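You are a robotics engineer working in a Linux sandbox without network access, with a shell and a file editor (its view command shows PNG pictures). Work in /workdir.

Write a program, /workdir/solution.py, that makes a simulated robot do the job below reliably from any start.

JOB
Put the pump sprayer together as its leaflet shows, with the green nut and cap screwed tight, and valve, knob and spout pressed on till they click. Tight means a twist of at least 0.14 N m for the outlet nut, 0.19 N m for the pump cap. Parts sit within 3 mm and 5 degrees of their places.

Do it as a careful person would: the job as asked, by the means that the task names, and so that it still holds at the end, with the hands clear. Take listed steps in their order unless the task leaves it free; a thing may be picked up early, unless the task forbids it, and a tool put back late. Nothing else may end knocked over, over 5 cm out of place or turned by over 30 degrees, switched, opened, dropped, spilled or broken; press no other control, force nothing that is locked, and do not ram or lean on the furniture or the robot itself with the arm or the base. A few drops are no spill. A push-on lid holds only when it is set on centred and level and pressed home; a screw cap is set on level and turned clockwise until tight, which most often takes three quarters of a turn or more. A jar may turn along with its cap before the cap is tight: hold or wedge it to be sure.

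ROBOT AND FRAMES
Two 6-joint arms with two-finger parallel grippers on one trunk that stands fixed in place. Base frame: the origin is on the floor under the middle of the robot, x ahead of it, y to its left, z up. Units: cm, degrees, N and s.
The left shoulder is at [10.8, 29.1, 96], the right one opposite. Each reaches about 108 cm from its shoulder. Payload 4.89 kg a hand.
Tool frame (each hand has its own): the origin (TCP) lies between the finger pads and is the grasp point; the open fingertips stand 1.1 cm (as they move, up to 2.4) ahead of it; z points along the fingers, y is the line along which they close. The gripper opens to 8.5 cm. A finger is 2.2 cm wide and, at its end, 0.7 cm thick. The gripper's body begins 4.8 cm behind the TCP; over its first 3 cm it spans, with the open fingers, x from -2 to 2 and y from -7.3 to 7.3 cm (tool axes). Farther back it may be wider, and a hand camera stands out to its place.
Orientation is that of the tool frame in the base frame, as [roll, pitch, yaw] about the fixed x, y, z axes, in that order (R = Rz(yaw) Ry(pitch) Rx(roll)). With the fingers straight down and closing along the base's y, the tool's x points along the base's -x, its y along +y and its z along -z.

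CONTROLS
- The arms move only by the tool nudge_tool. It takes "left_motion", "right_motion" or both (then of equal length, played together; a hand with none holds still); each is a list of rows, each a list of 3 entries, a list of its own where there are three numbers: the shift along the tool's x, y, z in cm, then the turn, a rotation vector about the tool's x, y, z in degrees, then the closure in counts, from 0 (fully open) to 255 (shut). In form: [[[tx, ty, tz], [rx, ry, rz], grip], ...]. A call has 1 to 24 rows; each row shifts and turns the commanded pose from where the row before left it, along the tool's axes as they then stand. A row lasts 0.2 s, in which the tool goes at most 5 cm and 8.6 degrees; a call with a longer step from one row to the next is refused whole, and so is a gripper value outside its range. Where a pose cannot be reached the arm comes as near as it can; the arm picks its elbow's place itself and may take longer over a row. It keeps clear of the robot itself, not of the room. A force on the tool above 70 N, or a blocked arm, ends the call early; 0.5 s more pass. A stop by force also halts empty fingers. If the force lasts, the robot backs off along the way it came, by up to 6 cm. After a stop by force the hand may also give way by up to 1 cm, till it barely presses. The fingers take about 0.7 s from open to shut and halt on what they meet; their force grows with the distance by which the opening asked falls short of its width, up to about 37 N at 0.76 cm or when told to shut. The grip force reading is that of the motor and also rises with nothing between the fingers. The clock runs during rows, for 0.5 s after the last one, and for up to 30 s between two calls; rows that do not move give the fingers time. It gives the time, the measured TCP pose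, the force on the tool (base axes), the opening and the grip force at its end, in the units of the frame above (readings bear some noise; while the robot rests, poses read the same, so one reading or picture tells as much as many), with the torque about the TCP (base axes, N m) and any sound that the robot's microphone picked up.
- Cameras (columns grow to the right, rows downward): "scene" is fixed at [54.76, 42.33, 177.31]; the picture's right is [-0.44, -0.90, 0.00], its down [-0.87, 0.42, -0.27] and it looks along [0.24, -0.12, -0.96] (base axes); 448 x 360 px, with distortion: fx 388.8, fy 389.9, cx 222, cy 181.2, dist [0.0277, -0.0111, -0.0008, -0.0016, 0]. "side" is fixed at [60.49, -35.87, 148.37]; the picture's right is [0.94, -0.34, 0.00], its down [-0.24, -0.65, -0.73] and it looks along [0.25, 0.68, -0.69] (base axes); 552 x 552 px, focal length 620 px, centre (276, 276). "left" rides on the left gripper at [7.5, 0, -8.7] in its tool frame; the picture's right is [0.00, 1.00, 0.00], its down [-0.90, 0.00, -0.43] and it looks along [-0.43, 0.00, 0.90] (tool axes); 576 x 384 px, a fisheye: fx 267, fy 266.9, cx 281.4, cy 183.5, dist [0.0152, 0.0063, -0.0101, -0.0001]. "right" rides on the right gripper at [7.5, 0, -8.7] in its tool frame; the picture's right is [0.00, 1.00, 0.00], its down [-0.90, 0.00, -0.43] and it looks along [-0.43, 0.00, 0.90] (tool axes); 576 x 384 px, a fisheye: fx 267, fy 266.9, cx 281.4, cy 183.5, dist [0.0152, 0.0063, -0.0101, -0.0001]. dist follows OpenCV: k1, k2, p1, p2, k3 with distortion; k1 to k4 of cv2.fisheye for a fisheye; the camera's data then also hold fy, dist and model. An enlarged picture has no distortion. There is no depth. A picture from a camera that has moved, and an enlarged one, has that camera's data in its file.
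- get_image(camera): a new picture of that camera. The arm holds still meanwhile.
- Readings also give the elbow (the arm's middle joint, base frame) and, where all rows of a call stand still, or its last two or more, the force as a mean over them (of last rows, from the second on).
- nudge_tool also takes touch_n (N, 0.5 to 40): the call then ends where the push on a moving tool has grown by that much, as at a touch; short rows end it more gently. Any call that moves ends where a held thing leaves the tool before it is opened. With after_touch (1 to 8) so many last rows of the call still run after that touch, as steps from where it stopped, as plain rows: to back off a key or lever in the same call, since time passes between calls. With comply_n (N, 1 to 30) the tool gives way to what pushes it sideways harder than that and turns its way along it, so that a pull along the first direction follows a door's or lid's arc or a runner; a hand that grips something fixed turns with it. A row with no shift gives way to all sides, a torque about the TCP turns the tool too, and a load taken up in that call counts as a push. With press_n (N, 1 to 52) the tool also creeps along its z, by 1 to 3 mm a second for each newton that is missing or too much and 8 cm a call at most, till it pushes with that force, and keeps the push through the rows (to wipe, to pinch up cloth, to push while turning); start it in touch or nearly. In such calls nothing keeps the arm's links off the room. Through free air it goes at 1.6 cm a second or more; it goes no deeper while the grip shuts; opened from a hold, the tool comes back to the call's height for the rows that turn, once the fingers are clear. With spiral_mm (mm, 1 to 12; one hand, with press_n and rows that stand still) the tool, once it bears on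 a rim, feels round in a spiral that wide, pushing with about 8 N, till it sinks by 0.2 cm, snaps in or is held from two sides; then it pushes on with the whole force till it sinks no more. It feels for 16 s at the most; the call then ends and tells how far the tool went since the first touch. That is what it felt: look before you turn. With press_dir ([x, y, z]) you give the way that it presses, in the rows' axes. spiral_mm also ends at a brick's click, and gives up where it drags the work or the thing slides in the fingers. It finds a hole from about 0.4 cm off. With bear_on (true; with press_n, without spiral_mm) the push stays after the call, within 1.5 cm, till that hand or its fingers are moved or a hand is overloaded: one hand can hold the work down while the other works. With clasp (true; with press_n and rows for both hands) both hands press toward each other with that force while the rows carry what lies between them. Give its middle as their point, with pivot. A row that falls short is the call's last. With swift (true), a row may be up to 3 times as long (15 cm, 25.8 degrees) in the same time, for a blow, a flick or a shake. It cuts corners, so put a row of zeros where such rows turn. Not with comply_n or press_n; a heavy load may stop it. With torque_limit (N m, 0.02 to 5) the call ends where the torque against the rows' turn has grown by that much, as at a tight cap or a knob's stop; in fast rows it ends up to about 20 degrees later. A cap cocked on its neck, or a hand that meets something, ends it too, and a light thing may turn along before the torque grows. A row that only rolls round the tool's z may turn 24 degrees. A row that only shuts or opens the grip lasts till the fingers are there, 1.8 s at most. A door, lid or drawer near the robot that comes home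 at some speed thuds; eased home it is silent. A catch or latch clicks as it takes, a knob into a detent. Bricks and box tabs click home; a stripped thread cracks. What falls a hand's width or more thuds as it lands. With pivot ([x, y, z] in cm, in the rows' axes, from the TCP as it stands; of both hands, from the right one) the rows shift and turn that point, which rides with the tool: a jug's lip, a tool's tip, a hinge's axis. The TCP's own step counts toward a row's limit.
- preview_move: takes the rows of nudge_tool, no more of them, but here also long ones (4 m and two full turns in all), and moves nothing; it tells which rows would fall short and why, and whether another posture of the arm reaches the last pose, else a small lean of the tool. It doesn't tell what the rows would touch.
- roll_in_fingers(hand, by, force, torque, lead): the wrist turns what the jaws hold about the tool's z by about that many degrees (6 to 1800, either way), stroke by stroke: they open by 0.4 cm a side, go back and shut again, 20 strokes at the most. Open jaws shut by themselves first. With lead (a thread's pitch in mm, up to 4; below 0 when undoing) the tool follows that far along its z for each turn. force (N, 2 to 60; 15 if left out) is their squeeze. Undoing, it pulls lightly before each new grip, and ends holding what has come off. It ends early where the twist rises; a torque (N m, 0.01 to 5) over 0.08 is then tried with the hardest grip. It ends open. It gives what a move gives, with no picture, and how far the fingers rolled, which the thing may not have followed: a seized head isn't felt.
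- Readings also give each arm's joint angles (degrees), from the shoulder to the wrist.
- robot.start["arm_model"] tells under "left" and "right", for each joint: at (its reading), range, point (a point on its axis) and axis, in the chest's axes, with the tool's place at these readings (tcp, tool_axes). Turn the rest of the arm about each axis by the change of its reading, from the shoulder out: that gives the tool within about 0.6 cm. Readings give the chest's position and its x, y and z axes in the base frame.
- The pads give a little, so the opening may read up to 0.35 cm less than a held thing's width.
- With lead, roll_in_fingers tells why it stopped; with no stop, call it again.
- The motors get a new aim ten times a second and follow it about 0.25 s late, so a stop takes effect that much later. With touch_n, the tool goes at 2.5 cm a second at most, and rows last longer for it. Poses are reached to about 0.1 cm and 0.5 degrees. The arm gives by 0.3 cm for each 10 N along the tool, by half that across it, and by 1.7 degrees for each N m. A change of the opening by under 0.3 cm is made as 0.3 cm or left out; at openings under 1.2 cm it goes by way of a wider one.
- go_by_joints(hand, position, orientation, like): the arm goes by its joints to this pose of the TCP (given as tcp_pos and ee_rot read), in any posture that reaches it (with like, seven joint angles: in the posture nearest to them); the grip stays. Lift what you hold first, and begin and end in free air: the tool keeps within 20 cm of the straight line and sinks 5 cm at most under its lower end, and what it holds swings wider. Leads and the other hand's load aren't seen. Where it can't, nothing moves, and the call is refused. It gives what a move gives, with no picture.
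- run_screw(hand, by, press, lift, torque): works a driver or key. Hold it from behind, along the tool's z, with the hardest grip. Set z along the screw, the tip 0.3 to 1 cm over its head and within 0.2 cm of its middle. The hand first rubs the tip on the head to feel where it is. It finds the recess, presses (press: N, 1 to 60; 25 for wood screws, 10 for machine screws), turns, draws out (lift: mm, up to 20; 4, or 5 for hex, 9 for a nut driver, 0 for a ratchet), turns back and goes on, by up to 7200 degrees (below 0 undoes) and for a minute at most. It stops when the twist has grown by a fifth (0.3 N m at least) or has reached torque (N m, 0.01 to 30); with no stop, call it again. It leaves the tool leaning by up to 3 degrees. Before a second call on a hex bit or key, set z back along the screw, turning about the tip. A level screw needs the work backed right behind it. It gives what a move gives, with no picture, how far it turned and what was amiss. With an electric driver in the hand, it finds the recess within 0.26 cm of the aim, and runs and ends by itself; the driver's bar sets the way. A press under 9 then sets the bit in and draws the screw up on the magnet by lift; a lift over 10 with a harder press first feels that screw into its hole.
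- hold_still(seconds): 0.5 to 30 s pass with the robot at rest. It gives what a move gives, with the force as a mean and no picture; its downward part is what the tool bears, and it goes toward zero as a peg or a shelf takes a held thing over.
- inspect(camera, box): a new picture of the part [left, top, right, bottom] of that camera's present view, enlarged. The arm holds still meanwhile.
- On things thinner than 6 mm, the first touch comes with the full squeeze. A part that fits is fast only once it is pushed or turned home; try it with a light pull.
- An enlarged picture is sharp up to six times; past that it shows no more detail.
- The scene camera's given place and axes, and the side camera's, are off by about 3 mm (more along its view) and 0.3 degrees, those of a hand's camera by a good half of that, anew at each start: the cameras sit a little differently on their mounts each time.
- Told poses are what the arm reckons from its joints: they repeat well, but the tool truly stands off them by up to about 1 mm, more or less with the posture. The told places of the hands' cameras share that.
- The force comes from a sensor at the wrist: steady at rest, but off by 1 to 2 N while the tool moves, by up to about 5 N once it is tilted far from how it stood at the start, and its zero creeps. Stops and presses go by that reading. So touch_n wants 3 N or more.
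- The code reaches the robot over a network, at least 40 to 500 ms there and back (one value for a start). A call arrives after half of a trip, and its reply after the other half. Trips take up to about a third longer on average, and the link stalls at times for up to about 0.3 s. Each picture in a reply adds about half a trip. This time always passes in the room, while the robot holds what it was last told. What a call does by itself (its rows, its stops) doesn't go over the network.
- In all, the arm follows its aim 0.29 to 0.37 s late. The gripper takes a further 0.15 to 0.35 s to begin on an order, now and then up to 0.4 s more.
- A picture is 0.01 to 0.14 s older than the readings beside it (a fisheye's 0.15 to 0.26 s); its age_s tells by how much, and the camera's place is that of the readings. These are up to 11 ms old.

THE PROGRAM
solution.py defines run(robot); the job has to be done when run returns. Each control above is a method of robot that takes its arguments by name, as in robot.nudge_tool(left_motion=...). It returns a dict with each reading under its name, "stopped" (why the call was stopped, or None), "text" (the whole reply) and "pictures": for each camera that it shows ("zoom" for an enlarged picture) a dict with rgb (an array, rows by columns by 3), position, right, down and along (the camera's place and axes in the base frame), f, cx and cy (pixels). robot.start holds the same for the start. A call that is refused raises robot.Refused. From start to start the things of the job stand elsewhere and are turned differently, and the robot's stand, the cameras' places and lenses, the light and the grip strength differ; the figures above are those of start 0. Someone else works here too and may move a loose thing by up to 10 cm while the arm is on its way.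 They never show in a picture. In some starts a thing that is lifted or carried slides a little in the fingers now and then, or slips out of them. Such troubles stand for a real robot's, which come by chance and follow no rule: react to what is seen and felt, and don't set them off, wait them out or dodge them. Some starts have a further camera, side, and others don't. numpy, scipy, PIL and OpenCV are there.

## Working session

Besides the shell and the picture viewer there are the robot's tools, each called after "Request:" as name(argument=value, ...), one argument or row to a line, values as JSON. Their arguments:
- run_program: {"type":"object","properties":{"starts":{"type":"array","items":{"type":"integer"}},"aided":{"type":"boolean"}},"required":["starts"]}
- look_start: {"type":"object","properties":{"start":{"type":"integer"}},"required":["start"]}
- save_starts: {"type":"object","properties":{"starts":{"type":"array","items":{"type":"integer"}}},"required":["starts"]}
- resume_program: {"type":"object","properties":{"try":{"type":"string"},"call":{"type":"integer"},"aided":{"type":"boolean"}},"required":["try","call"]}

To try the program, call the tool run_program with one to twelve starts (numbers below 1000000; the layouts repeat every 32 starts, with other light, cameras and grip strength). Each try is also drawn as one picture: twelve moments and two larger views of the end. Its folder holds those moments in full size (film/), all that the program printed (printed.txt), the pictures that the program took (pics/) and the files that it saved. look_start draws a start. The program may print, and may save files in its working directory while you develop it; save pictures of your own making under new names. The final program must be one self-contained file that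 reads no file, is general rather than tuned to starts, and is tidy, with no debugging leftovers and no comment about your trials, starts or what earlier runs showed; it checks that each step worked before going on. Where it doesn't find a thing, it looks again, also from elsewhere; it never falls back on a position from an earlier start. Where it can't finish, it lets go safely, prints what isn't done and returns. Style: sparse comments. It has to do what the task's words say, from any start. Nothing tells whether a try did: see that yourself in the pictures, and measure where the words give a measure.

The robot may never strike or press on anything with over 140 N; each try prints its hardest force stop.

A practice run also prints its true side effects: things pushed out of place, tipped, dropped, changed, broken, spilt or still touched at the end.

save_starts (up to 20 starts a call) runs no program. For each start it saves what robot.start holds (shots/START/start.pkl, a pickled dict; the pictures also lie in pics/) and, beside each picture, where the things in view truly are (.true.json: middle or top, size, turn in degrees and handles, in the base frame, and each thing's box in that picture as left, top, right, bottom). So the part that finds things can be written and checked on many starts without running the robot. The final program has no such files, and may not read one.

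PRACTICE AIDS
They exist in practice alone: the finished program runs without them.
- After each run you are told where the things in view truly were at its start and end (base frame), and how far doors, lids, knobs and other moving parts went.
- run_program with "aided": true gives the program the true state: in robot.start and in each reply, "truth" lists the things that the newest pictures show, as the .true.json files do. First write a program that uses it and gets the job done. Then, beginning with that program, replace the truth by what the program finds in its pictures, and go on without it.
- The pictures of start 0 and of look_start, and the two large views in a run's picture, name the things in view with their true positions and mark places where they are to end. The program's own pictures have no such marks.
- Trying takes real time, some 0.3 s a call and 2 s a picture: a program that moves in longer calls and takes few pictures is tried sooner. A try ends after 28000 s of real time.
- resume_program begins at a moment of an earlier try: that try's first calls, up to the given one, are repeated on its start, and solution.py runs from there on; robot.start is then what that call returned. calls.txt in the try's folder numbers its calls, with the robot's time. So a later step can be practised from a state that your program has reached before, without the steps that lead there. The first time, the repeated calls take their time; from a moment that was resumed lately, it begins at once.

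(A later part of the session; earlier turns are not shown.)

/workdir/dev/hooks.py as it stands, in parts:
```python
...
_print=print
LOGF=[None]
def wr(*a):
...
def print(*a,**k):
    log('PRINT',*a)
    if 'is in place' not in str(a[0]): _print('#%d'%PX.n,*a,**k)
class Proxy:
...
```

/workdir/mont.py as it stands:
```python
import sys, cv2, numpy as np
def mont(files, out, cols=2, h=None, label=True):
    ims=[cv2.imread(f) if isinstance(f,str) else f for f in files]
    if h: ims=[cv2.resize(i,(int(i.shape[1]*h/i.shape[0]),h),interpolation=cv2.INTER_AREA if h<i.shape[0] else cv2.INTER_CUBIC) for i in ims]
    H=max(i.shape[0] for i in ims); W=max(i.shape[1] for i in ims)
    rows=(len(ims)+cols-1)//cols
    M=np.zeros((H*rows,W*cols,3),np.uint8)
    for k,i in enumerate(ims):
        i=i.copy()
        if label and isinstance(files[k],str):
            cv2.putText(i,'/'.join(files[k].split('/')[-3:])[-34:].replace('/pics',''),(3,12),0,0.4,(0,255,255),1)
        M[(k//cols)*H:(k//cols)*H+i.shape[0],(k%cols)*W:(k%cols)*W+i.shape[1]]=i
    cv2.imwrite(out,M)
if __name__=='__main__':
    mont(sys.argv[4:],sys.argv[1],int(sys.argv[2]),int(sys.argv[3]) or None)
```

Request:
run_program(
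  starts=[1,2,4,9],
  aided=true,
)

```text
start 1: the program ran to its end; ended at 1700 s after 975 calls; force stops 0; side effects: none; picture: runs/030_start1/film.png
truly, at the start (base frame, cm): sprayer tank middle [81.9, 31.2, 78.5], turned -176.0 degrees; suction tube middle [72.3, 44.9, 79.1], turned -64.0 degrees; sealing ring middle [61.2, 9.1, 72.4], turned 44.0 degrees; pump barrel middle [78.8, 53.6, 76.9], turned -47.0 degrees; pump plunger middle [78.2, 47.7, 80.0], turned -64.0 degrees; outlet nut middle [79.4, -2.3, 73.4], turned -157.0 degrees; safety valve middle [57.7, 35.9, 73.2], turned 19.0 degrees; pump cap middle [83.7, 19.4, 73.5], turned 163.0 degrees; pump knob middle [59.6, 18.4, 73.5], turned -111.0 degrees; spray spout middle [66.6, -1.2, 72.9], turned -151.0 degrees; spout rest middle [67.2, 19.3, 73.2], turned -90.0 degrees
truly, at the end (base frame, cm): sprayer tank middle [81.9, 31.8, 78.5], turned -179.0 degrees; suction tube middle [89.4, 31.9, 79.1], turned -107.0 degrees; sealing ring middle [84.9, 31.8, 82.8], turned 83.0 degrees; pump barrel middle [78.8, 53.6, 76.9], turned -47.0 degrees; pump plunger middle [78.2, 47.7, 80.0], turned -64.0 degrees; outlet nut middle [89.5, 31.9, 84.7], turned 79.0 degrees; safety valve middle [84.8, 36.4, 84.4], turned 119.0 degrees; pump cap middle [79.9, 11.8, 73.5], turned 154.0 degrees; pump knob middle [61.5, 26.6, 73.5], turned -91.0 degrees; spray spout middle [66.6, -1.2, 72.9], turned -151.0 degrees
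#57 nut: there is no room to put the nut there; trying again
#69 FIND nut
#166 tighten 300 27 0.01 -> 10 0.25
#175 FIND valve
#223 ring: there is no room to put the ring there; trying again
#250 MAKE ROOM barrel
#265 MAKE ROOM barrel
#280 MAKE ROOM barrel
#294 MAKE ROOM barrel
#308 MAKE ROOM barrel
#322 MAKE ROOM barrel
#337 MAKE ROOM barrel
#351 barrel: the barrel cannot be taken the right way; trying again
#354 MAKE ROOM barrel
#369 MAKE ROOM barrel
#384 MAKE ROOM barrel
#398 MAKE ROOM barrel
#412 MAKE ROOM barrel
#426 MAKE ROOM barrel
#441 MAKE ROOM barrel
#455 barrel: the barrel cannot be taken the right way; trying again
#458 MAKE ROOM barrel
#473 MAKE ROOM barrel
#488 MAKE ROOM barrel
#502 MAKE ROOM barrel
#517 MAKE ROOM barrel
#531 MAKE ROOM barrel
#545 MAKE ROOM barrel
#559 barrel: the barrel cannot be taken the right way; trying again
#562 MAKE ROOM barrel
#577 MAKE ROOM barrel
#592 MAKE ROOM barrel
#606 MAKE ROOM barrel
#620 MAKE ROOM barrel
#634 MAKE ROOM barrel
#648 MAKE ROOM barrel
#662 barrel: the barrel cannot be taken the right way; trying again
#665 MAKE ROOM barrel
#680 MAKE ROOM barrel
#694 MAKE ROOM barrel
#708 MAKE ROOM barrel
#722 MAKE ROOM barrel
#736 MAKE ROOM barrel
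#750 MAKE ROOM barrel
#764 barrel: the barrel cannot be taken the right way; trying again
#767 MAKE ROOM barrel
#782 MAKE ROOM barrel
#796 MAKE ROOM barrel
#810 MAKE ROOM barrel
#824 MAKE ROOM barrel
#839 MAKE ROOM barrel
#854 MAKE ROOM barrel
#868 barrel: the barrel cannot be taken the right way; trying again
#871 MAKE ROOM barrel
#886 MAKE ROOM barrel
#900 MAKE ROOM barrel
#914 MAKE ROOM barrel
#928 MAKE ROOM barrel
#942 MAKE ROOM barrel
#957 MAKE ROOM barrel
#971 Not mounted: barrel, plunger, cap, knob, spout. The reason: the barrel cannot be taken the right way.
real cpu 491

start 2: the program ran to its end; ended at 1701 s after 879 calls; force stops 0; side effects: none; picture: runs/030_start2/film.png
truly, at the start (base frame, cm): sprayer tank middle [74.7, 37.8, 78.5], turned -97.0 degrees; suction tube middle [63.2, 55.0, 79.1], turned -90.0 degrees; sealing ring middle [77.0, 10.2, 72.4], turned -95.0 degrees; pump barrel middle [65.4, 63.2, 76.9], turned -178.0 degrees; pump plunger middle [69.7, 55.0, 80.0], turned -90.0 degrees; outlet nut middle [56.9, 19.8, 73.4], turned 48.0 degrees; safety valve middle [88.2, 39.6, 73.2], turned 89.0 degrees; pump cap middle [71.2, 21.5, 73.5], turned -100.0 degrees; pump knob middle [84.7, 21.9, 73.5], turned -77.0 degrees; spray spout middle [65.2, 5.3, 72.9], turned 39.0 degrees; parts block middle [69.5, 55.0, 75.7], turned -90.0 degrees; spout rest middle [62.2, 29.3, 73.2], turned -90.0 degrees
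truly, at the end (base frame, cm): sprayer tank middle [74.9, 38.0, 78.5], turned -97.0 degrees; suction tube middle [75.8, 45.5, 79.1], turned -123.0 degrees; sealing ring middle [77.0, 10.2, 72.4], turned -95.0 degrees; pump barrel middle [65.4, 63.2, 76.9], turned -178.0 degrees; pump plunger middle [69.7, 55.0, 80.0], turned -90.0 degrees; outlet nut middle [75.8, 45.6, 84.7], turned 159.0 degrees; safety valve middle [88.2, 39.6, 73.2], turned 89.0 degrees; pump cap middle [71.2, 21.5, 73.5], turned -100.0 degrees; pump knob middle [83.4, 18.8, 73.5], turned -65.0 degrees; spray spout middle [65.2, 5.3, 72.9], turned 39.0 degrees
#145 tighten 300 27 0.01 -> 10 0.25
#150 MAKE ROOM valve
#165 MAKE ROOM valve
#182 MAKE ROOM valve
#196 MAKE ROOM valve
#210 MAKE ROOM valve
#224 MAKE ROOM valve
#238 MAKE ROOM valve
#252 valve: the valve cannot be taken the right way; trying again
#255 MAKE ROOM valve
#270 MAKE ROOM valve
#285 MAKE ROOM valve
#299 MAKE ROOM valve
#313 MAKE ROOM valve
#327 MAKE ROOM valve
#341 MAKE ROOM valve
#355 valve: the valve cannot be taken the right way; trying again
#358 MAKE ROOM valve
#373 MAKE ROOM valve
#387 MAKE ROOM valve
#401 MAKE ROOM valve
#416 MAKE ROOM valve
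#430 MAKE ROOM valve
#444 MAKE ROOM valve
#459 valve: the valve cannot be taken the right way; trying again
#462 MAKE ROOM valve
#477 MAKE ROOM valve
#491 MAKE ROOM valve
#505 MAKE ROOM valve
#520 MAKE ROOM valve
#534 MAKE ROOM valve
#548 MAKE ROOM valve
#562 valve: the valve cannot be taken the right way; trying again
#565 MAKE ROOM valve
#580 MAKE ROOM valve
#594 MAKE ROOM valve
#608 MAKE ROOM valve
#622 MAKE ROOM valve
#637 MAKE ROOM valve
#651 MAKE ROOM valve
#668 valve: the valve cannot be taken the right way; trying again
#671 MAKE ROOM valve
#689 MAKE ROOM valve
#703 MAKE ROOM valve
#717 MAKE ROOM valve
#731 MAKE ROOM valve
#745 MAKE ROOM valve
#759 MAKE ROOM valve
#773 valve: the valve cannot be taken the right way; trying again
#776 MAKE ROOM valve
#791 MAKE ROOM valve
#805 MAKE ROOM valve
#819 MAKE ROOM valve
#833 MAKE ROOM valve
#847 MAKE ROOM valve
#861 MAKE ROOM valve
#875 Not mounted: valve, ring, barrel, plunger, cap, knob, spout. The reason: the valve cannot be taken the right way.
real cpu 598

start 4: the program ran to its end; ended at 430 s after 266 calls; force stops 0; side effects: none; picture: runs/030_start4/film.png
truly, at the start (base frame, cm): sprayer tank middle [72.5, -36.3, 78.5], turned -74.0 degrees; suction tube middle [77.5, -19.8, 79.1], turned -131.0 degrees; sealing ring middle [46.1, -42.1, 72.4], turned 5.0 degrees; pump barrel middle [94.1, -32.3, 76.9], turned -47.0 degrees; pump plunger middle [82.4, -24.1, 80.0], turned -131.0 degrees; outlet nut middle [54.8, -62.1, 73.4], turned 40.0 degrees; safety valve middle [66.7, -57.7, 73.2], turned -132.0 degrees; pump cap middle [60.5, -24.8, 73.5], turned 165.0 degrees; pump knob middle [63.0, -50.8, 73.5], turned -155.0 degrees; spray spout middle [54.5, -47.8, 72.9],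 turned 90.0 degrees
truly, at the end (base frame, cm): sprayer tank middle [72.1, -36.3, 78.5], turned -78.0 degrees; suction tube middle [70.6, -28.9, 79.1], turned -139.0 degrees; sealing ring middle [70.2, -42.2, 74.0], turned -19.0 degrees; pump barrel middle [94.1, -32.3, 76.9], turned -47.0 degrees; pump plunger middle [82.4, -24.1, 80.0], turned -131.0 degrees; outlet nut middle [70.5, -28.8, 84.7], turned -80.0 degrees; safety valve middle [67.0, -34.3, 84.4], turned 164.0 degrees; pump cap middle [60.5, -24.8, 73.5], turned 165.0 degrees; pump knob middle [63.0, -50.8, 73.5], turned -155.0 degrees; spray spout middle [54.5, -47.8, 72.9], turned 90.0 degrees
truly, parts that move: brown carton right top flap turns from 90 (shut) to 0 (open) degrees: -0 at the start, -0 to -0 on the way, -0 at the end; brown carton right wall turns from 90 (shut) to 0 (open) degrees: 2 at the start, 2 to 2 on the way, 2 at the end
#144 tighten 300 27 0.03 -> 10 0.23
#175 valve: the valve cannot be made out in the fingers; trying again
#176 FIND valve
#217 ring: the ring left the fingers; trying again
#220 FIND ring
#262 Not mounted: ring, barrel, plunger, cap, knob, spout. The reason: the ring is not to be found.
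real cpu 45

start 9: the program ran to its end; ended at 1052 s after 554 calls; force stops 0; side effects: none; picture: runs/030_start9/film.png
truly, at the start (base frame, cm): sprayer tank middle [80.4, 34.0, 78.5], turned -41.0 degrees; suction tube middle [63.0, 51.3, 79.1], turned -73.0 degrees; sealing ring middle [88.7, 4.7, 72.4], turned -7.0 degrees; pump barrel middle [87.5, 54.3, 76.9], turned -110.0 degrees; pump plunger middle [69.2, 53.3, 80.0], turned -73.0 degrees; outlet nut middle [66.6, 16.1, 73.4], turned 39.0 degrees; safety valve middle [59.6, 26.7, 73.2], turned -89.0 degrees; pump cap middle [72.6, 5.3, 73.5], turned 100.0 degrees; pump knob middle [78.6, 17.6, 73.5], turned 165.0 degrees; spray spout middle [56.7, 35.0, 72.9], turned -61.0 degrees; parts block middle [69.0, 53.2, 75.7], turned -73.0 degrees; spout rest middle [67.2, 24.3, 73.2], turned -90.0 degrees
truly, at the end (base frame, cm): sprayer tank middle [76.8, 31.5, 78.5], turned -82.0 degrees; suction tube middle [75.8, 39.0, 79.1], turned -88.0 degrees; sealing ring middle [76.3, 34.6, 82.8], turned 6.0 degrees; pump barrel middle [76.4, 34.4, 80.9], turned -148.0 degrees; pump plunger middle [76.4, 34.5, 83.6], turned -100.0 degrees; outlet nut middle [75.8, 39.1, 84.7], turned 27.0 degrees; safety valve middle [71.8, 33.9, 84.4], turned -28.0 degrees; pump cap middle [76.4, 34.5, 84.9], turned 121.0 degrees; pump knob middle [76.4, 34.5, 90.6], turned -178.0 degrees; spray spout middle [75.8, 40.4, 87.4], turned -90.0 degrees
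#145 FIND tank
#156 tighten 300 27 0.00 -> 10 0.25
#256 FIND plunger
#402 tighten 25 16 0.00 -> 25 0.28
#441 FIND rest
#468 spout: the spout cannot be made out in the fingers; trying again
#488 FIND spout
real cpu 77
```

```bash
cd /workdir; sed -i "s/    if 'is in place' not in str(a\[0\]): _print('#%d'%PX.n,\*a,\*\*k)/    if 'is in place' not in str(a[0]) and (len(SAID)<14 or 'Not mounted' in str(a[0])): SAID.append(1); _print('#%d'%PX.n,*a,**k)/; s/^LOGF=\[None\]/LOGF=[None]; SAID=[]/" dev/hooks.py; grep -v "wind\|  fit" runs/030_start1/log.txt | cut -c1-190 | head -90
```

```text
#11 t4 survey cpu 21 {'tank': [0.1, 0.1], 'block': True, 'rest': [0.2, 0.1], 'cap': [0.1, 0.1], 'knob': [0.2, 0.1], 'ring': [0.3, 0.3], 'nut': [0.1, 0.4], 'valve': [0.3, 0.1], 'barrel': [0.1
#25 t47 mount [ 0.05 -0.15  0.25  0.02 -0.09 -0.05]
#25 t47 saved cal
#25 t47 plan tube 2.52 mount tilt 15 roll -61 cpu 0.2
#29 t56 plan tube 1.81 mount tilt 15 roll -60 cpu 0.2
#29 t56 take tube [72.22 44.95 79.11] tilt 0 truth@29 [72.3, 44.9, 79.1] tilt 0 yaw -64.0
#33 t63 took tube 1.68 1.7 28.6 [ 0.1 -0.6  0. ]
#39 t70 lower from [-4.63  0.02 12.45] truth@39 [89.5, 31.8, 90.4] tilt 1 yaw -101.0
#41 t77 lowered to [-4.53  0.02  1.58] [ 0.2 -0.2  0.5]
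#46 t81   VERIFY v0046_10_tube 0.94 d [-0.    0.01 -0.04] r [-0.3 -0.3  0.1]
#46 t81 done tube cpu 1 truth@46 [89.3, 31.9, 79.1] tilt 0 yaw -103.0 truth@46 [81.8, 31.3, 78.5] tilt 0 yaw -176.0
#46 t81 saved tube
#46 t81 PRINT The tube is in place.
#46 t81 plan nut 4.1 up tilt 45 roll 46 cpu 0.5
#50 t90 plan nut 3.09 up tilt 45 roll 46 cpu 0.6
#50 t90 take nut [79.24 -2.02 73.41] tilt 90 truth@50 [79.4, -2.3, 73.4] tilt 90 yaw -157.0
#54 t97 took nut 2.88 2.9 37.7 [0.2 0.1 2.5]
#57 t103 TROUBLE there is no room to put the nut there < run run mount bring fetch set_down hover
#57 t103 PRINT nut: there is no room to put the nut there; trying again
#57 t103 free_hand nut
#57 t103 TROUBLE there is no room to put the nut there < run run mount free_hand set_down hover
#62 t115 lower from [11.42 20.14  3.8 ] truth@62 [73.7, 8.7, 75.4] tilt 68 yaw -30.0
   #63 t116 nudge_tool: row 6 (left hand): touch  
#63 t116 lowered to [11.5  20.1   2.43] [-0.1 -0.7  1.5]
#65 t119 plan nut 3.55 up tilt 45 roll 91 cpu 0.6
#69 t127 PRINT FIND nut
#71 t128   SEARCH 0.7s v0071_17_nut 0.74 d [0. 0. 0.] r [0. 0. 0.]
#71 t128 found [73.33  8.23 73.45] [-0.49 -0.87  0.  ] truth@71 [73.4, 8.2, 73.4] tilt 90 yaw -29.0 cpu 0.7
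#71 t128 plan nut 2.98 up tilt 45 roll 89 cpu 0.6
#74 t132 plan nut 3.01 up tilt 45 roll 89 cpu 0.6
#74 t132 take nut [73.34  8.18 73.48] tilt 90 truth@74 [73.4, 8.2, 73.4] tilt 90 yaw -29.0
#78 t139 took nut 2.88 2.9 36.6 [-0.6  0.5 -0.7]
#82 t146 lower from [ 6.64 25.08  2.33] truth@82 [80.0, 5.9, 76.3] tilt 1 yaw 14.0
   #83 t149 nudge_tool: row 7 (left hand): touch  
#83 t149 lowered to [ 6.62 25.12  0.01] [ 0.5 -0.1  2.9]
#85 t151 plan nut 1.29 mount tilt 0 roll 58 cpu 0.1
#89 t156 plan nut 0.81 mount tilt 0 roll 57 cpu 0.1
#89 t156 take nut [79.93  5.98 74.01] tilt 0 truth@89 [80.0, 5.9, 74.0] tilt 0 yaw 14.0
#93 t162 took nut 2.48 2.46 36.7 [ 0.4  0.4 -0.4]
#99 t170 lower from [-4.56  0.03 13.5 ] truth@99 [89.3, 31.8, 87.4] tilt 0 yaw 77.0
   #100 t172 nudge_tool: row 6 (left hand): touch  
#100 t172 lowered to [-4.58  0.06 11.34] [ 0.2 -0.5  1.1]
   #154 t258 nudge_tool: row 4 (left hand): the torque grew by the amount asked  
#164 t273 press 27 [-2.1  2.  27.1] tips 13.03
#166 t275 PRINT tighten 300 27 0.01 -> 10 0.25
#171 t280   VERIFY v0171_30_nut 0.82 d [ 0.01 -0.01  0.01] r [-0.2 -0.1  0. ]
#171 t280 done nut cpu 9 truth@171 [89.4, 31.8, 84.7] tilt 0 yaw 78.0 truth@171 [81.8, 31.8, 78.5] tilt 0 yaw -180.0
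#171 t280 saved nut
#171 t280 PRINT The nut is in place.
#171 t280 plan valve 5.42 up tilt 38 roll -20 cpu 0.4
#175 t288 PRINT FIND valve
#177 t289   SEARCH 0.7s v0177_32_valve 0.73 d [0. 0. 0.] r [0. 0. 0.]
#177 t289 found [63.99 28.94 73.25] [-0.76 -0.65 -0.  ] truth@177 [64.1, 28.9, 73.3] tilt 90 yaw -49.0 cpu 0.7
#177 t289 plan valve 3.27 up tilt 35 roll -46 cpu 0.6
#180 t296 plan valve 2.95 up tilt 35 roll -46 cpu 0.7
#180 t296 take valve [64.03 28.93 73.22] tilt 90 truth@180 [64.1, 28.9, 73.3] tilt 90 yaw -49.0
#184 t303 took valve 2.48 2.5 37.5 [-0.4  0.2  0. ]
#189 t312 lower from [23.26 -6.61  2.25] truth@189 [61.5, 38.4, 75.9] tilt 0 yaw 149.0
   #190 t314 nudge_tool: row 7 (left hand): touch  
#190 t314 lowered to [23.26 -6.54 -0.05] [-0.1  0.5  0.1]
#192 t317 plan valve 1.75 mount tilt 0 roll 40 cpu 0.0
#196 t323 plan valve 1.19 mount tilt 0 roll 39 cpu 0.0
#196 t323 take valve [61.48 38.38 73.54] tilt 0 truth@196 [61.5, 38.3, 73.6] tilt 0 yaw 149.0
#200 t330 took valve 2.48 2.5 37.3 [ 0.9  0.4 -0.3]
#206 t338 lower from [-0.06 -4.6  12.44] truth@206 [84.8, 36.4, 86.1] tilt 1 yaw 118.0
   #207 t340 nudge_tool: row 5 (left hand): touch  
#207 t340 lowered to [-0.05 -4.58 10.92] [0.1 0.2 1.8]
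#208 t342 press 14 [-2.2  0.9 13.6] tips 11.36
#209 t344 press 21 [-4.2  2.2 21. ] tips 11.33
   #210 t345 nudge_tool:  snap 
#210 t345 press 27 [-6.5  0.8 24.7] tips 11.00
#215 t350   VERIFY v0215_41_valve 0.92 d [ 0.01 -0.01  0.04] r [-0.2  0.1  0.1]
#215 t350 done valve cpu 4 truth@215 [84.8, 36.4, 84.4] tilt 0 yaw 119.0 truth@215 [81.9, 31.8, 78.5] tilt 0 yaw -179.0
#215 t350 saved valve
#215 t350 PRINT The valve is in place.
#215 t350 plan ring 2.34 mount tilt 0 roll 59 cpu 0.0
#219 t356 plan ring 2.28 mount tilt 0 roll 64 cpu 0.0
#219 t356 take ring [61.13  9.21 72.39] tilt 0 truth@219 [61.2, 9.1, 72.4] tilt 0 yaw 44.0
#223 t362 took ring 0.84 0.9 37.6 [0.2 0.6 0.4]
#223 t362 TROUBLE there is no room to put the ring there < <module> run run mount bring insert hover
#223 t362 PRINT ring: there is no room to put the ring there; trying again
#223 t362 free_hand ring
#227 t366 lower from [20.46 22.69  2.24] truth@227 [64.6, 9.0, 74.6] tilt 4 yaw 50.0
   #228 t368 nudge_tool: row 7 (left hand): touch  
#228 t368 lowered to [20.5  22.67  0.1 ] [-0.1 -0.3  0.5]
#230 t370 plan ring 2.29 mount tilt 0 roll 58 cpu 0.0
#234 t373 plan ring 2.26 mount tilt 0 roll 62 cpu 0.0
#234 t373 take ring [64.59  9.15 72.46] tilt 0 truth@234 [64.6, 9.0, 72.4] tilt 0 yaw 49.0
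#238 t379 took ring 0.88 0.9 38.2 [0.8 0.5 0.6]
#244 t387 lower from [-0.04 -0.02 13.46] truth@244 [84.9, 31.9, 85.8] tilt 3 yaw 82.0
```

```bash
cd /workdir; grep "^#5[0-9] \|^#6[0-2] " runs/030_start1/log.txt | cut -c1-150; sed -n '/^#244/,/^#266/p' runs/030_start1/log.txt | cut -c1-150 | head -24; echo; sed -n '/^#150/,/^#151/p' runs/030_start2/log.txt | cut -c1-150 | head -16; echo; sed -n '/^#150/,$p' runs/030_start4/log.txt | cut -c1-200 | head -70
```

```text
#50 t90   fit v0050_11_nut 0.58 d [-0.25 -0.08 -0.04] r [0.3 0.1 0.2]
#50 t90 plan nut 3.09 up tilt 45 roll 46 cpu 0.6
#50 t90 take nut [79.24 -2.02 73.41] tilt 90 truth@50 [79.4, -2.3, 73.4] tilt 90 yaw -157.0
#54 t97 took nut 2.88 2.9 37.7 [0.2 0.1 2.5]
#57 t103   fit v0057_12_nut 0.28 d [0.14 0.13 0.12] r [-0.2  0.6 -0.2]
#57 t103   fit v0057_13_nut 0.40 d [-0.42  0.03 -0.09] r [  0.  -23.2   0. ]
#57 t103 TROUBLE there is no room to put the nut there < run run mount bring fetch set_down hover
#57 t103 PRINT nut: there is no room to put the nut there; trying again
#57 t103 free_hand nut
#57 t103 TROUBLE there is no room to put the nut there < run run mount free_hand set_down hover
#61 t114   fit v0061_14_nut 0.35 d [-0.05 -0.02 -0.01] r [-0.   0.5 -0. ]
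#61 t114   fit v0061_15_nut 0.36 d [-0.04 -0.01 -0.08] r [-0.  -0.7 -0. ]
#62 t115 lower from [11.42 20.14  3.8 ] truth@62 [73.7, 8.7, 75.4] tilt 68 yaw -30.0
#244 t387 lower from [-0.04 -0.02 13.46] truth@244 [84.9, 31.9, 85.8] tilt 3 yaw 82.0
   #245 t389 nudge_tool: row 3 (left hand): touch  
#245 t389 lowered to [-0.05 -0.03 12.71] [0.9 0.9 0.7]
#250 t394   fit v0250_49_tank 0.75 d [-0.04 -0.   -0.  ] r [ 0.   0.  -0.1]
#250 t394   VERIFY v0250_50_ring 0.57 d [ 0.   -0.02  0.08] r [-0.   0.   0.3]
#250 t394 done ring cpu 2 truth@250 [84.9, 31.8, 82.8] tilt 0 yaw 83.0 truth@250 [81.9, 31.8, 78.5] tilt 0 yaw -179.0
#250 t394 saved ring
#250 t394 PRINT The ring is in place.
#250 t394 plan barrel inf cpu 1.9
#250 t394 TROUBLE the barrel cannot be reached < <module> run run mount bring fetch pick_up
#250 t394 PRINT MAKE ROOM barrel
#250 t394 plan cap 1.07 up tilt 15 roll 49 cpu 0.6
#250 t394 plan knob 0.76 up tilt 0 roll 35 cpu 0.6
#250 t394 plan spout 5.34 up tilt 46 roll 35 cpu 0.2
#250 t394 plan barrel inf cpu 1.8
#250 t394 plan barrel inf cpu 1.8
#250 t394 plan barrel inf cpu 1.8
#250 t394 plan cap 1.07 up tilt 15 roll 49 cpu 0.6
#254 t409   fit v0254_51_cap 0.87 d [-0.19 -0.09  0.02] r [ -0.    0.1 -13.1]
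#254 t409 plan cap 0.61 up tilt 15 roll 47 cpu 0.5
#254 t409 take cap [83.62 19.45 73.57] tilt 0 truth@254 [83.7, 19.4, 73.5] tilt 0 yaw 163.0
#258 t416 took cap 5.12 5.18 37.0 [-0.1  0.5 -1.2]
#261 t419   fit v0261_52_cap 0.55 d [-0.04 -0.    0.01] r [0.1 0.2 0. ]
#261 t419   fit v0261_53_cap 0.37 d [-0.08  0.06 -0.15] r [  0.  -25.6  -0. ]

#150 t243   fit v0150_23_tank 0.83 d [-0.25  0.05 -0.  ] r [ 0.  -0.  -2.1]
#150 t243   VERIFY v0150_24_nut 0.81 d [ 0.   -0.    0.03] r [ 0.4 -0.3 -0.1]
#150 t243 done nut cpu 5 truth@150 [75.8, 45.6, 84.7] tilt 0 yaw 159.0 truth@150 [74.9, 38.0, 78.5] tilt 0 yaw -97.0
#150 t243 saved nut
#150 t243 PRINT The nut is in place.
#150 t243 plan valve inf cpu 1.9
#150 t243 TROUBLE the valve cannot be reached < <module> run run mount bring fetch pick_up
#150 t243 PRINT MAKE ROOM valve
#150 t243 plan knob 1.02 up tilt 0 roll -81 cpu 0.7
#150 t243 plan cap 1.02 up tilt 0 roll -81 cpu 0.7
#150 t243 plan ring 1.13 up tilt 0 roll -74 cpu 0.4
#150 t243 plan barrel 3.61 up tilt 30 roll -67 cpu 0.3
#150 t243 plan valve inf cpu 2.0
#150 t243 plan valve inf cpu 2.2
#150 t243 plan valve inf cpu 2.0
#150 t243 plan valve inf cpu 1.8
```

```bash
cd /workdir; sed -n '/^#14[5-9]/,$p' runs/030_start4/log.txt | cut -c1-200 | head -75; python3 mont.py tmp/m.png 2 450 runs/030_start1/pics/000_scene.png runs/030_start2/pics/000_scene.png 2>&1 | tail -1; ls runs/030_start1/pics | head -5
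```

```text
#149 t251   fit v0149_22_tank 0.81 d [-0.22  0.07  0.  ] r [-0.   0.  -1.3]
#149 t251   VERIFY v0149_23_nut 0.82 d [ 0.01 -0.    0.02] r [0.2 0.  0. ]
#149 t251 done nut cpu 5 truth@149 [70.7, -28.8, 84.7] tilt 0 yaw -81.0 truth@149 [72.2, -36.3, 78.5] tilt 0 yaw -78.0
#149 t251 saved nut
#149 t251 PRINT The nut is in place.
#149 t251 plan valve 2.0 lie tilt 0 roll -76 cpu 2.4
#153 t261   fit v0153_24_valve 0.82 d [-0.2   0.67 -0.01] r [ 0.  -0.  -0.9]
#153 t261 plan valve 1.36 lie tilt 0 roll -75 cpu 2.5
#153 t261 take valve [ 66.78 -57.67  73.24] tilt 90 truth@153 [66.7, -57.7, 73.2] tilt 90 yaw -132.0
#157 t270 took valve 2.49 2.5 30.2 [-0.4 -0.6 -0.2]
#160 t276   fit v0160_25_valve 0.78 d [0.   0.08 0.08] r [ 0.  -1.3  0.2]
#160 t276   fit v0160_26_valve 0.78 d [0.   0.08 0.08] r [ 0.  -1.3  0.2]
#161 t277 lower from [ 28.27 -15.41   3.55] truth@161 [63.1, -62.7, 75.6] tilt 89 yaw -148.0
   #162 t280 nudge_tool: row 7 (right hand): touch  
#162 t280 lowered to [ 28.28 -15.35   1.2 ] [0.4 0.2 0.9]
#164 t282 plan valve 3.56 up tilt 45 roll -70 cpu 0.6
#167 t290   fit v0167_27_valve 0.89 d [-0.51  0.35 -0.03] r [-0.   0.  -0.2]
#167 t290 plan valve 3.0 up tilt 45 roll -70 cpu 0.6
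#167 t290 take valve [ 62.75 -62.35  73.17] tilt 90 truth@167 [62.7, -62.4, 73.2] tilt 90 yaw 149.0
#171 t297 took valve 2.49 2.5 33.9 [-0.7  0.5  0.4]
#175 t305   fit v0175_28_valve 0.03 d [-0.34 -0.07 -0.17] r [-0.  -0.3  0. ]
#175 t305   fit v0175_29_valve 0.05 d [-0.27  0.09 -0.27] r [  0.  -30.1  -0. ]
#175 t305 TROUBLE the valve cannot be made out in the fingers < run mount bring fetch set_down hover see_hold
#175 t305 PRINT valve: the valve cannot be made out in the fingers; trying again
#175 t305 free_hand valve
#176 t307 TROUBLE the valve left the fingers < mount free_hand set_down hover travel check
#176 t307 PRINT FIND valve
#178 t308   SEARCH 0.6s v0178_30_valve 0.72 d [0. 0. 0.] r [0. 0. 0.]
#178 t308 found [ 65.5  -73.07  73.6 ] [0. 0. 1.] truth@178 [65.4, -73.1, 73.6] tilt 1 yaw 94.0 cpu 0.7
#178 t308 plan valve 2.09 mount tilt 0 roll 21 cpu 0.1
#182 t315   fit v0182_31_valve 0.93 d [ 0.01 -0.04 -0.02] r [-0.1 -0.1 11.9]
#182 t315 plan valve 1.69 mount tilt 0 roll 24 cpu 0.0
#182 t315 take valve [ 65.51 -73.11  73.58] tilt 0 truth@182 [65.4, -73.1, 73.6] tilt 0 yaw 95.0
#186 t322 took valve 2.49 2.5 34.0 [ 0.  -0.2 -0.2]
#189 t327   fit v0189_32_valve 0.81 d [0.   0.02 0.01] r [ 0.   0.4 -0. ]
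#189 t327   fit v0189_33_valve 0.81 d [0.   0.02 0.01] r [ 0.   0.4 -0. ]
#189 t327   fit v0189_34_tank 0.67 d [-0.03  0.01 -0.  ] r [-0.   0.   0.1]
#192 t331 lower from [-0.05 -4.64 12.33] truth@192 [67.0, -34.2, 86.0] tilt 0 yaw 167.0
   #193 t333 nudge_tool: row 5 (right hand): touch  
#193 t333 lowered to [-0.03 -4.65 10.92] [ 0.4 -0.3  1. ]
#194 t335 press 14 [-1.8 -0.2 13.8] tips 11.36
#195 t337 press 21 [-2.3 -0.5 21.3] tips 11.33
   #196 t339 nudge_tool:  snap 
#196 t339 press 27 [-1.8 -0.1 22. ] tips 10.78
#201 t344   fit v0201_35_tank 0.78 d [-0.13 -0.01 -0.  ] r [-0.   0.  -0.2]
#201 t344   VERIFY v0201_36_valve 0.89 d [ 0.01  0.   -0.01] r [-0.1 -0.3 -0.1]
#201 t344 done valve cpu 9 truth@201 [67.0, -34.2, 84.4] tilt 0 yaw 163.0 truth@201 [72.1, -36.3, 78.5] tilt 0 yaw -78.0
#201 t344 saved valve
#201 t344 PRINT The valve is in place.
#201 t344 plan ring 2.85 mount tilt 0 roll -17 cpu 0.0
#205 t350   fit v0205_37_ring 0.63 d [-0.07  0.59  0.01] r [-0. -0.  5.]
#205 t350 plan ring 2.86 mount tilt 0 roll -6 cpu 0.0
#208 t352   fit v0208_38_ring 0.66 d [-0.01 -0.01  0.01] r [-0.  -0.   3.8]
#208 t352 plan ring 2.85 mount tilt 0 roll 5 cpu 0.0
#211 t355   fit v0211_39_ring 0.65 d [0.02 0.02 0.01] r [-0.  -0.  -4.1]
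#211 t355 plan ring 2.77 mount tilt 0 roll 9 cpu 0.0
#211 t355 take ring [ 46.27 -42.01  72.41] tilt 0 truth@211 [46.1, -42.1, 72.4] tilt 0 yaw 5.0
#215 t362 took ring 0.84 0.9 34.5 [ 0.3 -0.1  0. ]
   #216 t365 nudge_tool: row 12 (right hand): the held thing left the tool thud 
#217 t366 TROUBLE the ring left the fingers < run mount bring insert hover travel check
#217 t366 PRINT ring: the ring left the fingers; trying again
#217 t366 free_hand None
#220 t370 PRINT FIND ring
#222 t371   SEARCH 0.2s v0222_40_ring 0.49 d [0. 0. 0.] r [0. 0. 0.]
#225 t374   SEARCH 0.1s v0225_41_ring 0.14 d [0. 0. 0.] r [0. 0. 0.]
#235 t378   SEARCH 0.3s v0235_42_ring 0.41 d [0. 0. 0.] r [0. 0. 0.]
#238 t386   SEARCH 0.1s v0238_43_ring 0.51 d [0. 0. 0.] r [0. 0. 0.]
#241 t390   SEARCH 0.0s v0241_44_ring none
#244 t394   SEARCH 0.1s v0244_45_ring 0.44 d [0. 0. 0.] r [0. 0. 0.]
#247 t399   SEARCH 0.0s v0247_46_ring none
#250 t404   SEARCH 0.0s v0250_47_ring none
#253 t408   SEARCH 0.1s v0253_48_ring 0.46 d [0. 0. 0.] r [0. 0. 0.]
#256 t413   SEARCH 0.0s v0256_49_ring none
#259 t417   SEARCH 0.0s v0259_50_ring none
#262 t422   SEARCH 0.0s v0262_51_ring none
000_left.json
000_left.png
000_right.json
000_right.png
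000_scene.json
```

```bash
cd /workdir; d=runs/030_start4; python3 mont.py tmp/m.png 4 400 runs/030_start1/v0057_13*.jpg runs/030_start1/v0261_53*.jpg $d/v0175_29*.jpg $d/v0178_30*.jpg $d/v0222_40*.jpg $d/v0238_43*.jpg $d/v0244_45*.jpg $d/v0253_48*.jpg; sed -n '/^#43[0-9]/,$p' runs/030_start9/log.txt | cut -c1-170 | grep -v plan | head -70
```

```text
#433 t822   fit v0433_84_spout 0.81 d [ 0.26  0.4  -0.02] r [ 0.2  0.2 -0.4]
#433 t822 take spout [56.8  35.04 72.83] tilt 90 truth@433 [56.7, 35.0, 72.9] tilt 90 yaw -61.0
#437 t830 took spout 2.07 2.08 28.9 [-0.4 -0.2  1.8]
#441 t840   fit v0441_85_spout 0.83 d [0.12 0.08 0.21] r [ 6.   7.5 -3.9]
#441 t840   fit v0441_86_spout 0.65 d [-0.27  0.25  0.19] r [ -1.2 -10.2  -4.7]
#441 t840   fit v0441_87_rest none
#441 t840 PRINT FIND rest
#443 t842   SEARCH 0.0s v0443_88_rest none
#446 t849   SEARCH 0.2s v0446_89_rest 0.85 d [0. 0. 0.] r [0. 0. 0.]
#446 t849 found [67.18 24.24 73.2 ] [-0. -0.  1.] truth@446 [67.2, 24.3, 73.2] tilt 0 yaw -90.0 cpu 0.6
#449 t855   fit v0449_90_spout 0.82 d [-0.09 -0.07  0.15] r [ 0.1 -1.9 -2.1]
#449 t855   fit v0449_91_spout 0.82 d [-0.09 -0.07  0.15] r [ 0.1 -1.9 -2.1]
#449 t855   fit v0449_92_rest 0.64 d [ 0.05  0.03 -0.  ] r [-0.  -0.  -5.1]
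#452 t859   fit v0452_93_spout 0.84 d [ 0.01 -0.02  0.01] r [-0.  -0.  -0.1]
#452 t859   fit v0452_94_spout 0.85 d [ 0.   -0.02  0.01] r [-0.1 -0.1 -0.1]
#452 t859   fit v0452_95_rest 0.59 d [-0.02  0.   -0.  ] r [ 0. -0. -0.]
#455 t864 lower from [  8.94 -10.44   2.87] truth@455 [68.4, 24.8, 77.0] tilt 0 yaw -155.0
#456 t866 lowered to [  8.94 -10.46   1.31] [-1.2  1.   0.5]
#461 t874   fit v0461_96_spout 0.82 d [-0.06  0.19 -0.02] r [ 0.1 -0.   7.2]
#461 t874 take spout [68.36 25.04 75.03] tilt 0 truth@461 [68.4, 25.0, 75.1] tilt 0 yaw -148.0
#465 t883 took spout 2.07 2.08 29.1 [ 0.3  0.1 -0.1]
#468 t888   fit v0468_97_spout 0.34 d [ 0.13 -0.06  0.03] r [-1.7  1.6  1.6]
#468 t888   fit v0468_98_spout 0.32 d [ 0.   -0.39  0.21] r [-0.1 11.8  0. ]
#468 t888 TROUBLE the spout cannot be made out in the fingers < run run mount bring insert hover see_hold
#468 t888 PRINT spout: the spout cannot be made out in the fingers; trying again
#468 t888 free_hand spout
#471 t894   fit v0471_99_spout 0.43 d [ 0.13 -0.13  0.11] r [-4.7  3.5  4.1]
#471 t894   fit v0471_00_spout 0.25 d [-0.29 -0.42  0.21] r [-0.1 20.4  0.3]
#471 t894   fit v0471_01_rest 0.88 d [-0.03  0.01 -0.  ] r [ 0.   0.  -0.3]
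#474 t898   fit v0474_02_spout 0.62 d [-0.04 -0.01  0.03] r [-0.6  1.9  1. ]
#474 t898   fit v0474_03_spout 0.66 d [-0.07 -0.02  0.07] r [0.3 1.7 1.4]
#474 t898   fit v0474_04_rest 0.88 d [ 0.01  0.02 -0.  ] r [ 0.   0.  12.2]
#477 t902   fit v0477_05_spout 0.66 d [-0.02 -0.    0.03] r [-0.1  0.1 -0. ]
#477 t902   fit v0477_06_spout 0.68 d [-0.04 -0.01  0.06] r [ 0.8 -0.3  0.3]
#477 t902   fit v0477_07_rest 0.87 d [ 0.02 -0.   -0.  ] r [  0.    0.  -12.2]
#480 t906   fit v0480_08_spout 0.64 d [0.   0.04 0.05] r [-0.1  0.  -0.1]
#480 t906   fit v0480_09_spout 0.65 d [0.01 0.04 0.03] r [-0.4 -0.  -0.2]
#480 t906   fit v0480_10_rest 0.86 d [-0.04 -0.01 -0.  ] r [ 0.  0. 12.]
#483 t910   fit v0483_11_spout 0.70 d [-0.01 -0.    0.  ] r [ 0.8 -0.5  0.4]
#483 t910   fit v0483_12_spout 0.71 d [-0.01 -0.01  0.  ] r [ 0.9 -0.3  0.4]
#483 t910   fit v0483_13_rest 0.86 d [ 0. -0. -0.] r [  0.    0.  -12.1]
#483 t910 TROUBLE the spout cannot be lined up < run mount free_hand set_down insert hover
#483 t910 TROUBLE there is no room to put the spout there < run run mount free_hand set_down hover
#484 t916 lower from [ 22.29 -14.97  13.15] truth@484 [65.3, 11.5, 87.3] tilt 6 yaw -131.0
   #486 t925 nudge_tool: row 8 (left hand): touch  
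#486 t925 lowered to [ 22.31 -14.97  -0.  ] [-0.2 -0.1  2.1]
#488 t928 PRINT FIND spout
#490 t930   SEARCH 0.0s v0490_14_spout none
#493 t935   SEARCH 1.2s v0493_15_spout 0.11 d [0. 0. 0.] r [0. 0. 0.]
#503 t942   SEARCH 6.3s v0503_16_spout 0.80 d [0. 0. 0.] r [0. 0. 0.]
#503 t942 found [65.63 12.64 72.85] [-0.14  0.99 -0.  ] truth@503 [65.8, 13.0, 72.9] tilt 90 yaw -171.0 cpu 8.2
#506 t961   fit v0506_17_spout 0.73 d [ 0.13  0.4  -0.01] r [-0.  -0.   0.6]
#506 t961 take spout [65.76 13.03 72.85] tilt 90 truth@506 [65.8, 13.0, 72.9] tilt 90 yaw -171.0
#510 t970 took spout 2.07 2.08 29.4 [ 0.7 -2.1  0. ]
#514 t978   fit v0514_18_spout 0.55 d [-0.05 -0.03 -0.05] r [ 0.7 -3.7 -1.1]
#514 t978   fit v0514_19_spout 0.55 d [-0.05 -0.03 -0.05] r [ 0.7 -3.7 -1.1]
#514 t978   fit v0514_20_rest 0.80 d [ 0.03 -0.   -0.  ] r [ -0.    0.  -12.7]
#517 t982   fit v0517_21_spout 0.59 d [0.01 0.   0.01] r [ 0.7  3.2 -0.6]
#517 t982   fit v0517_22_spout 0.62 d [-0.05 -0.    0.15] r [ 0.9  4.9 -0.2]
#517 t982   fit v0517_23_rest 0.83 d [ 0.01  0.   -0.  ] r [-0.   0.  11.9]
#520 t986   fit v0520_24_spout 0.58 d [-0.   -0.01  0.02] r [0.  0.4 0.3]
#520 t986   fit v0520_25_spout 0.58 d [-0.03 -0.01  0.07] r [0.  1.1 0.4]
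#520 t986   fit v0520_26_rest 0.81 d [ 0.02 -0.   -0.  ] r [-0.   0.  11.6]
#523 t990   fit v0523_27_spout 0.59 d [-0.03  0.03  0.02] r [0.4 0.2 0.3]
#523 t990   fit v0523_28_spout 0.59 d [-0.03  0.03  0.02] r [0.4 0.2 0.3]
#523 t990   fit v0523_29_rest 0.83 d [-0.    0.05  0.  ] r [-0.   0.  -5.3]
#526 t995 lower from [  8.86 -10.39   2.8 ] truth@526 [68.1, 23.4, 76.8] tilt 1 yaw 130.0
#527 t997 lowered to [  8.87 -10.4    1.34] [-0.8  0.7  1.5]
#532 t1006   fit v0532_30_spout 0.86 d [ 0.14  0.06 -0.  ] r [-0.   0.   7.5]
#532 t1006 take spout [68.32 23.47 75.04] tilt 0 truth@532 [68.3, 23.5, 75.1] tilt 0 yaw 143.0
```

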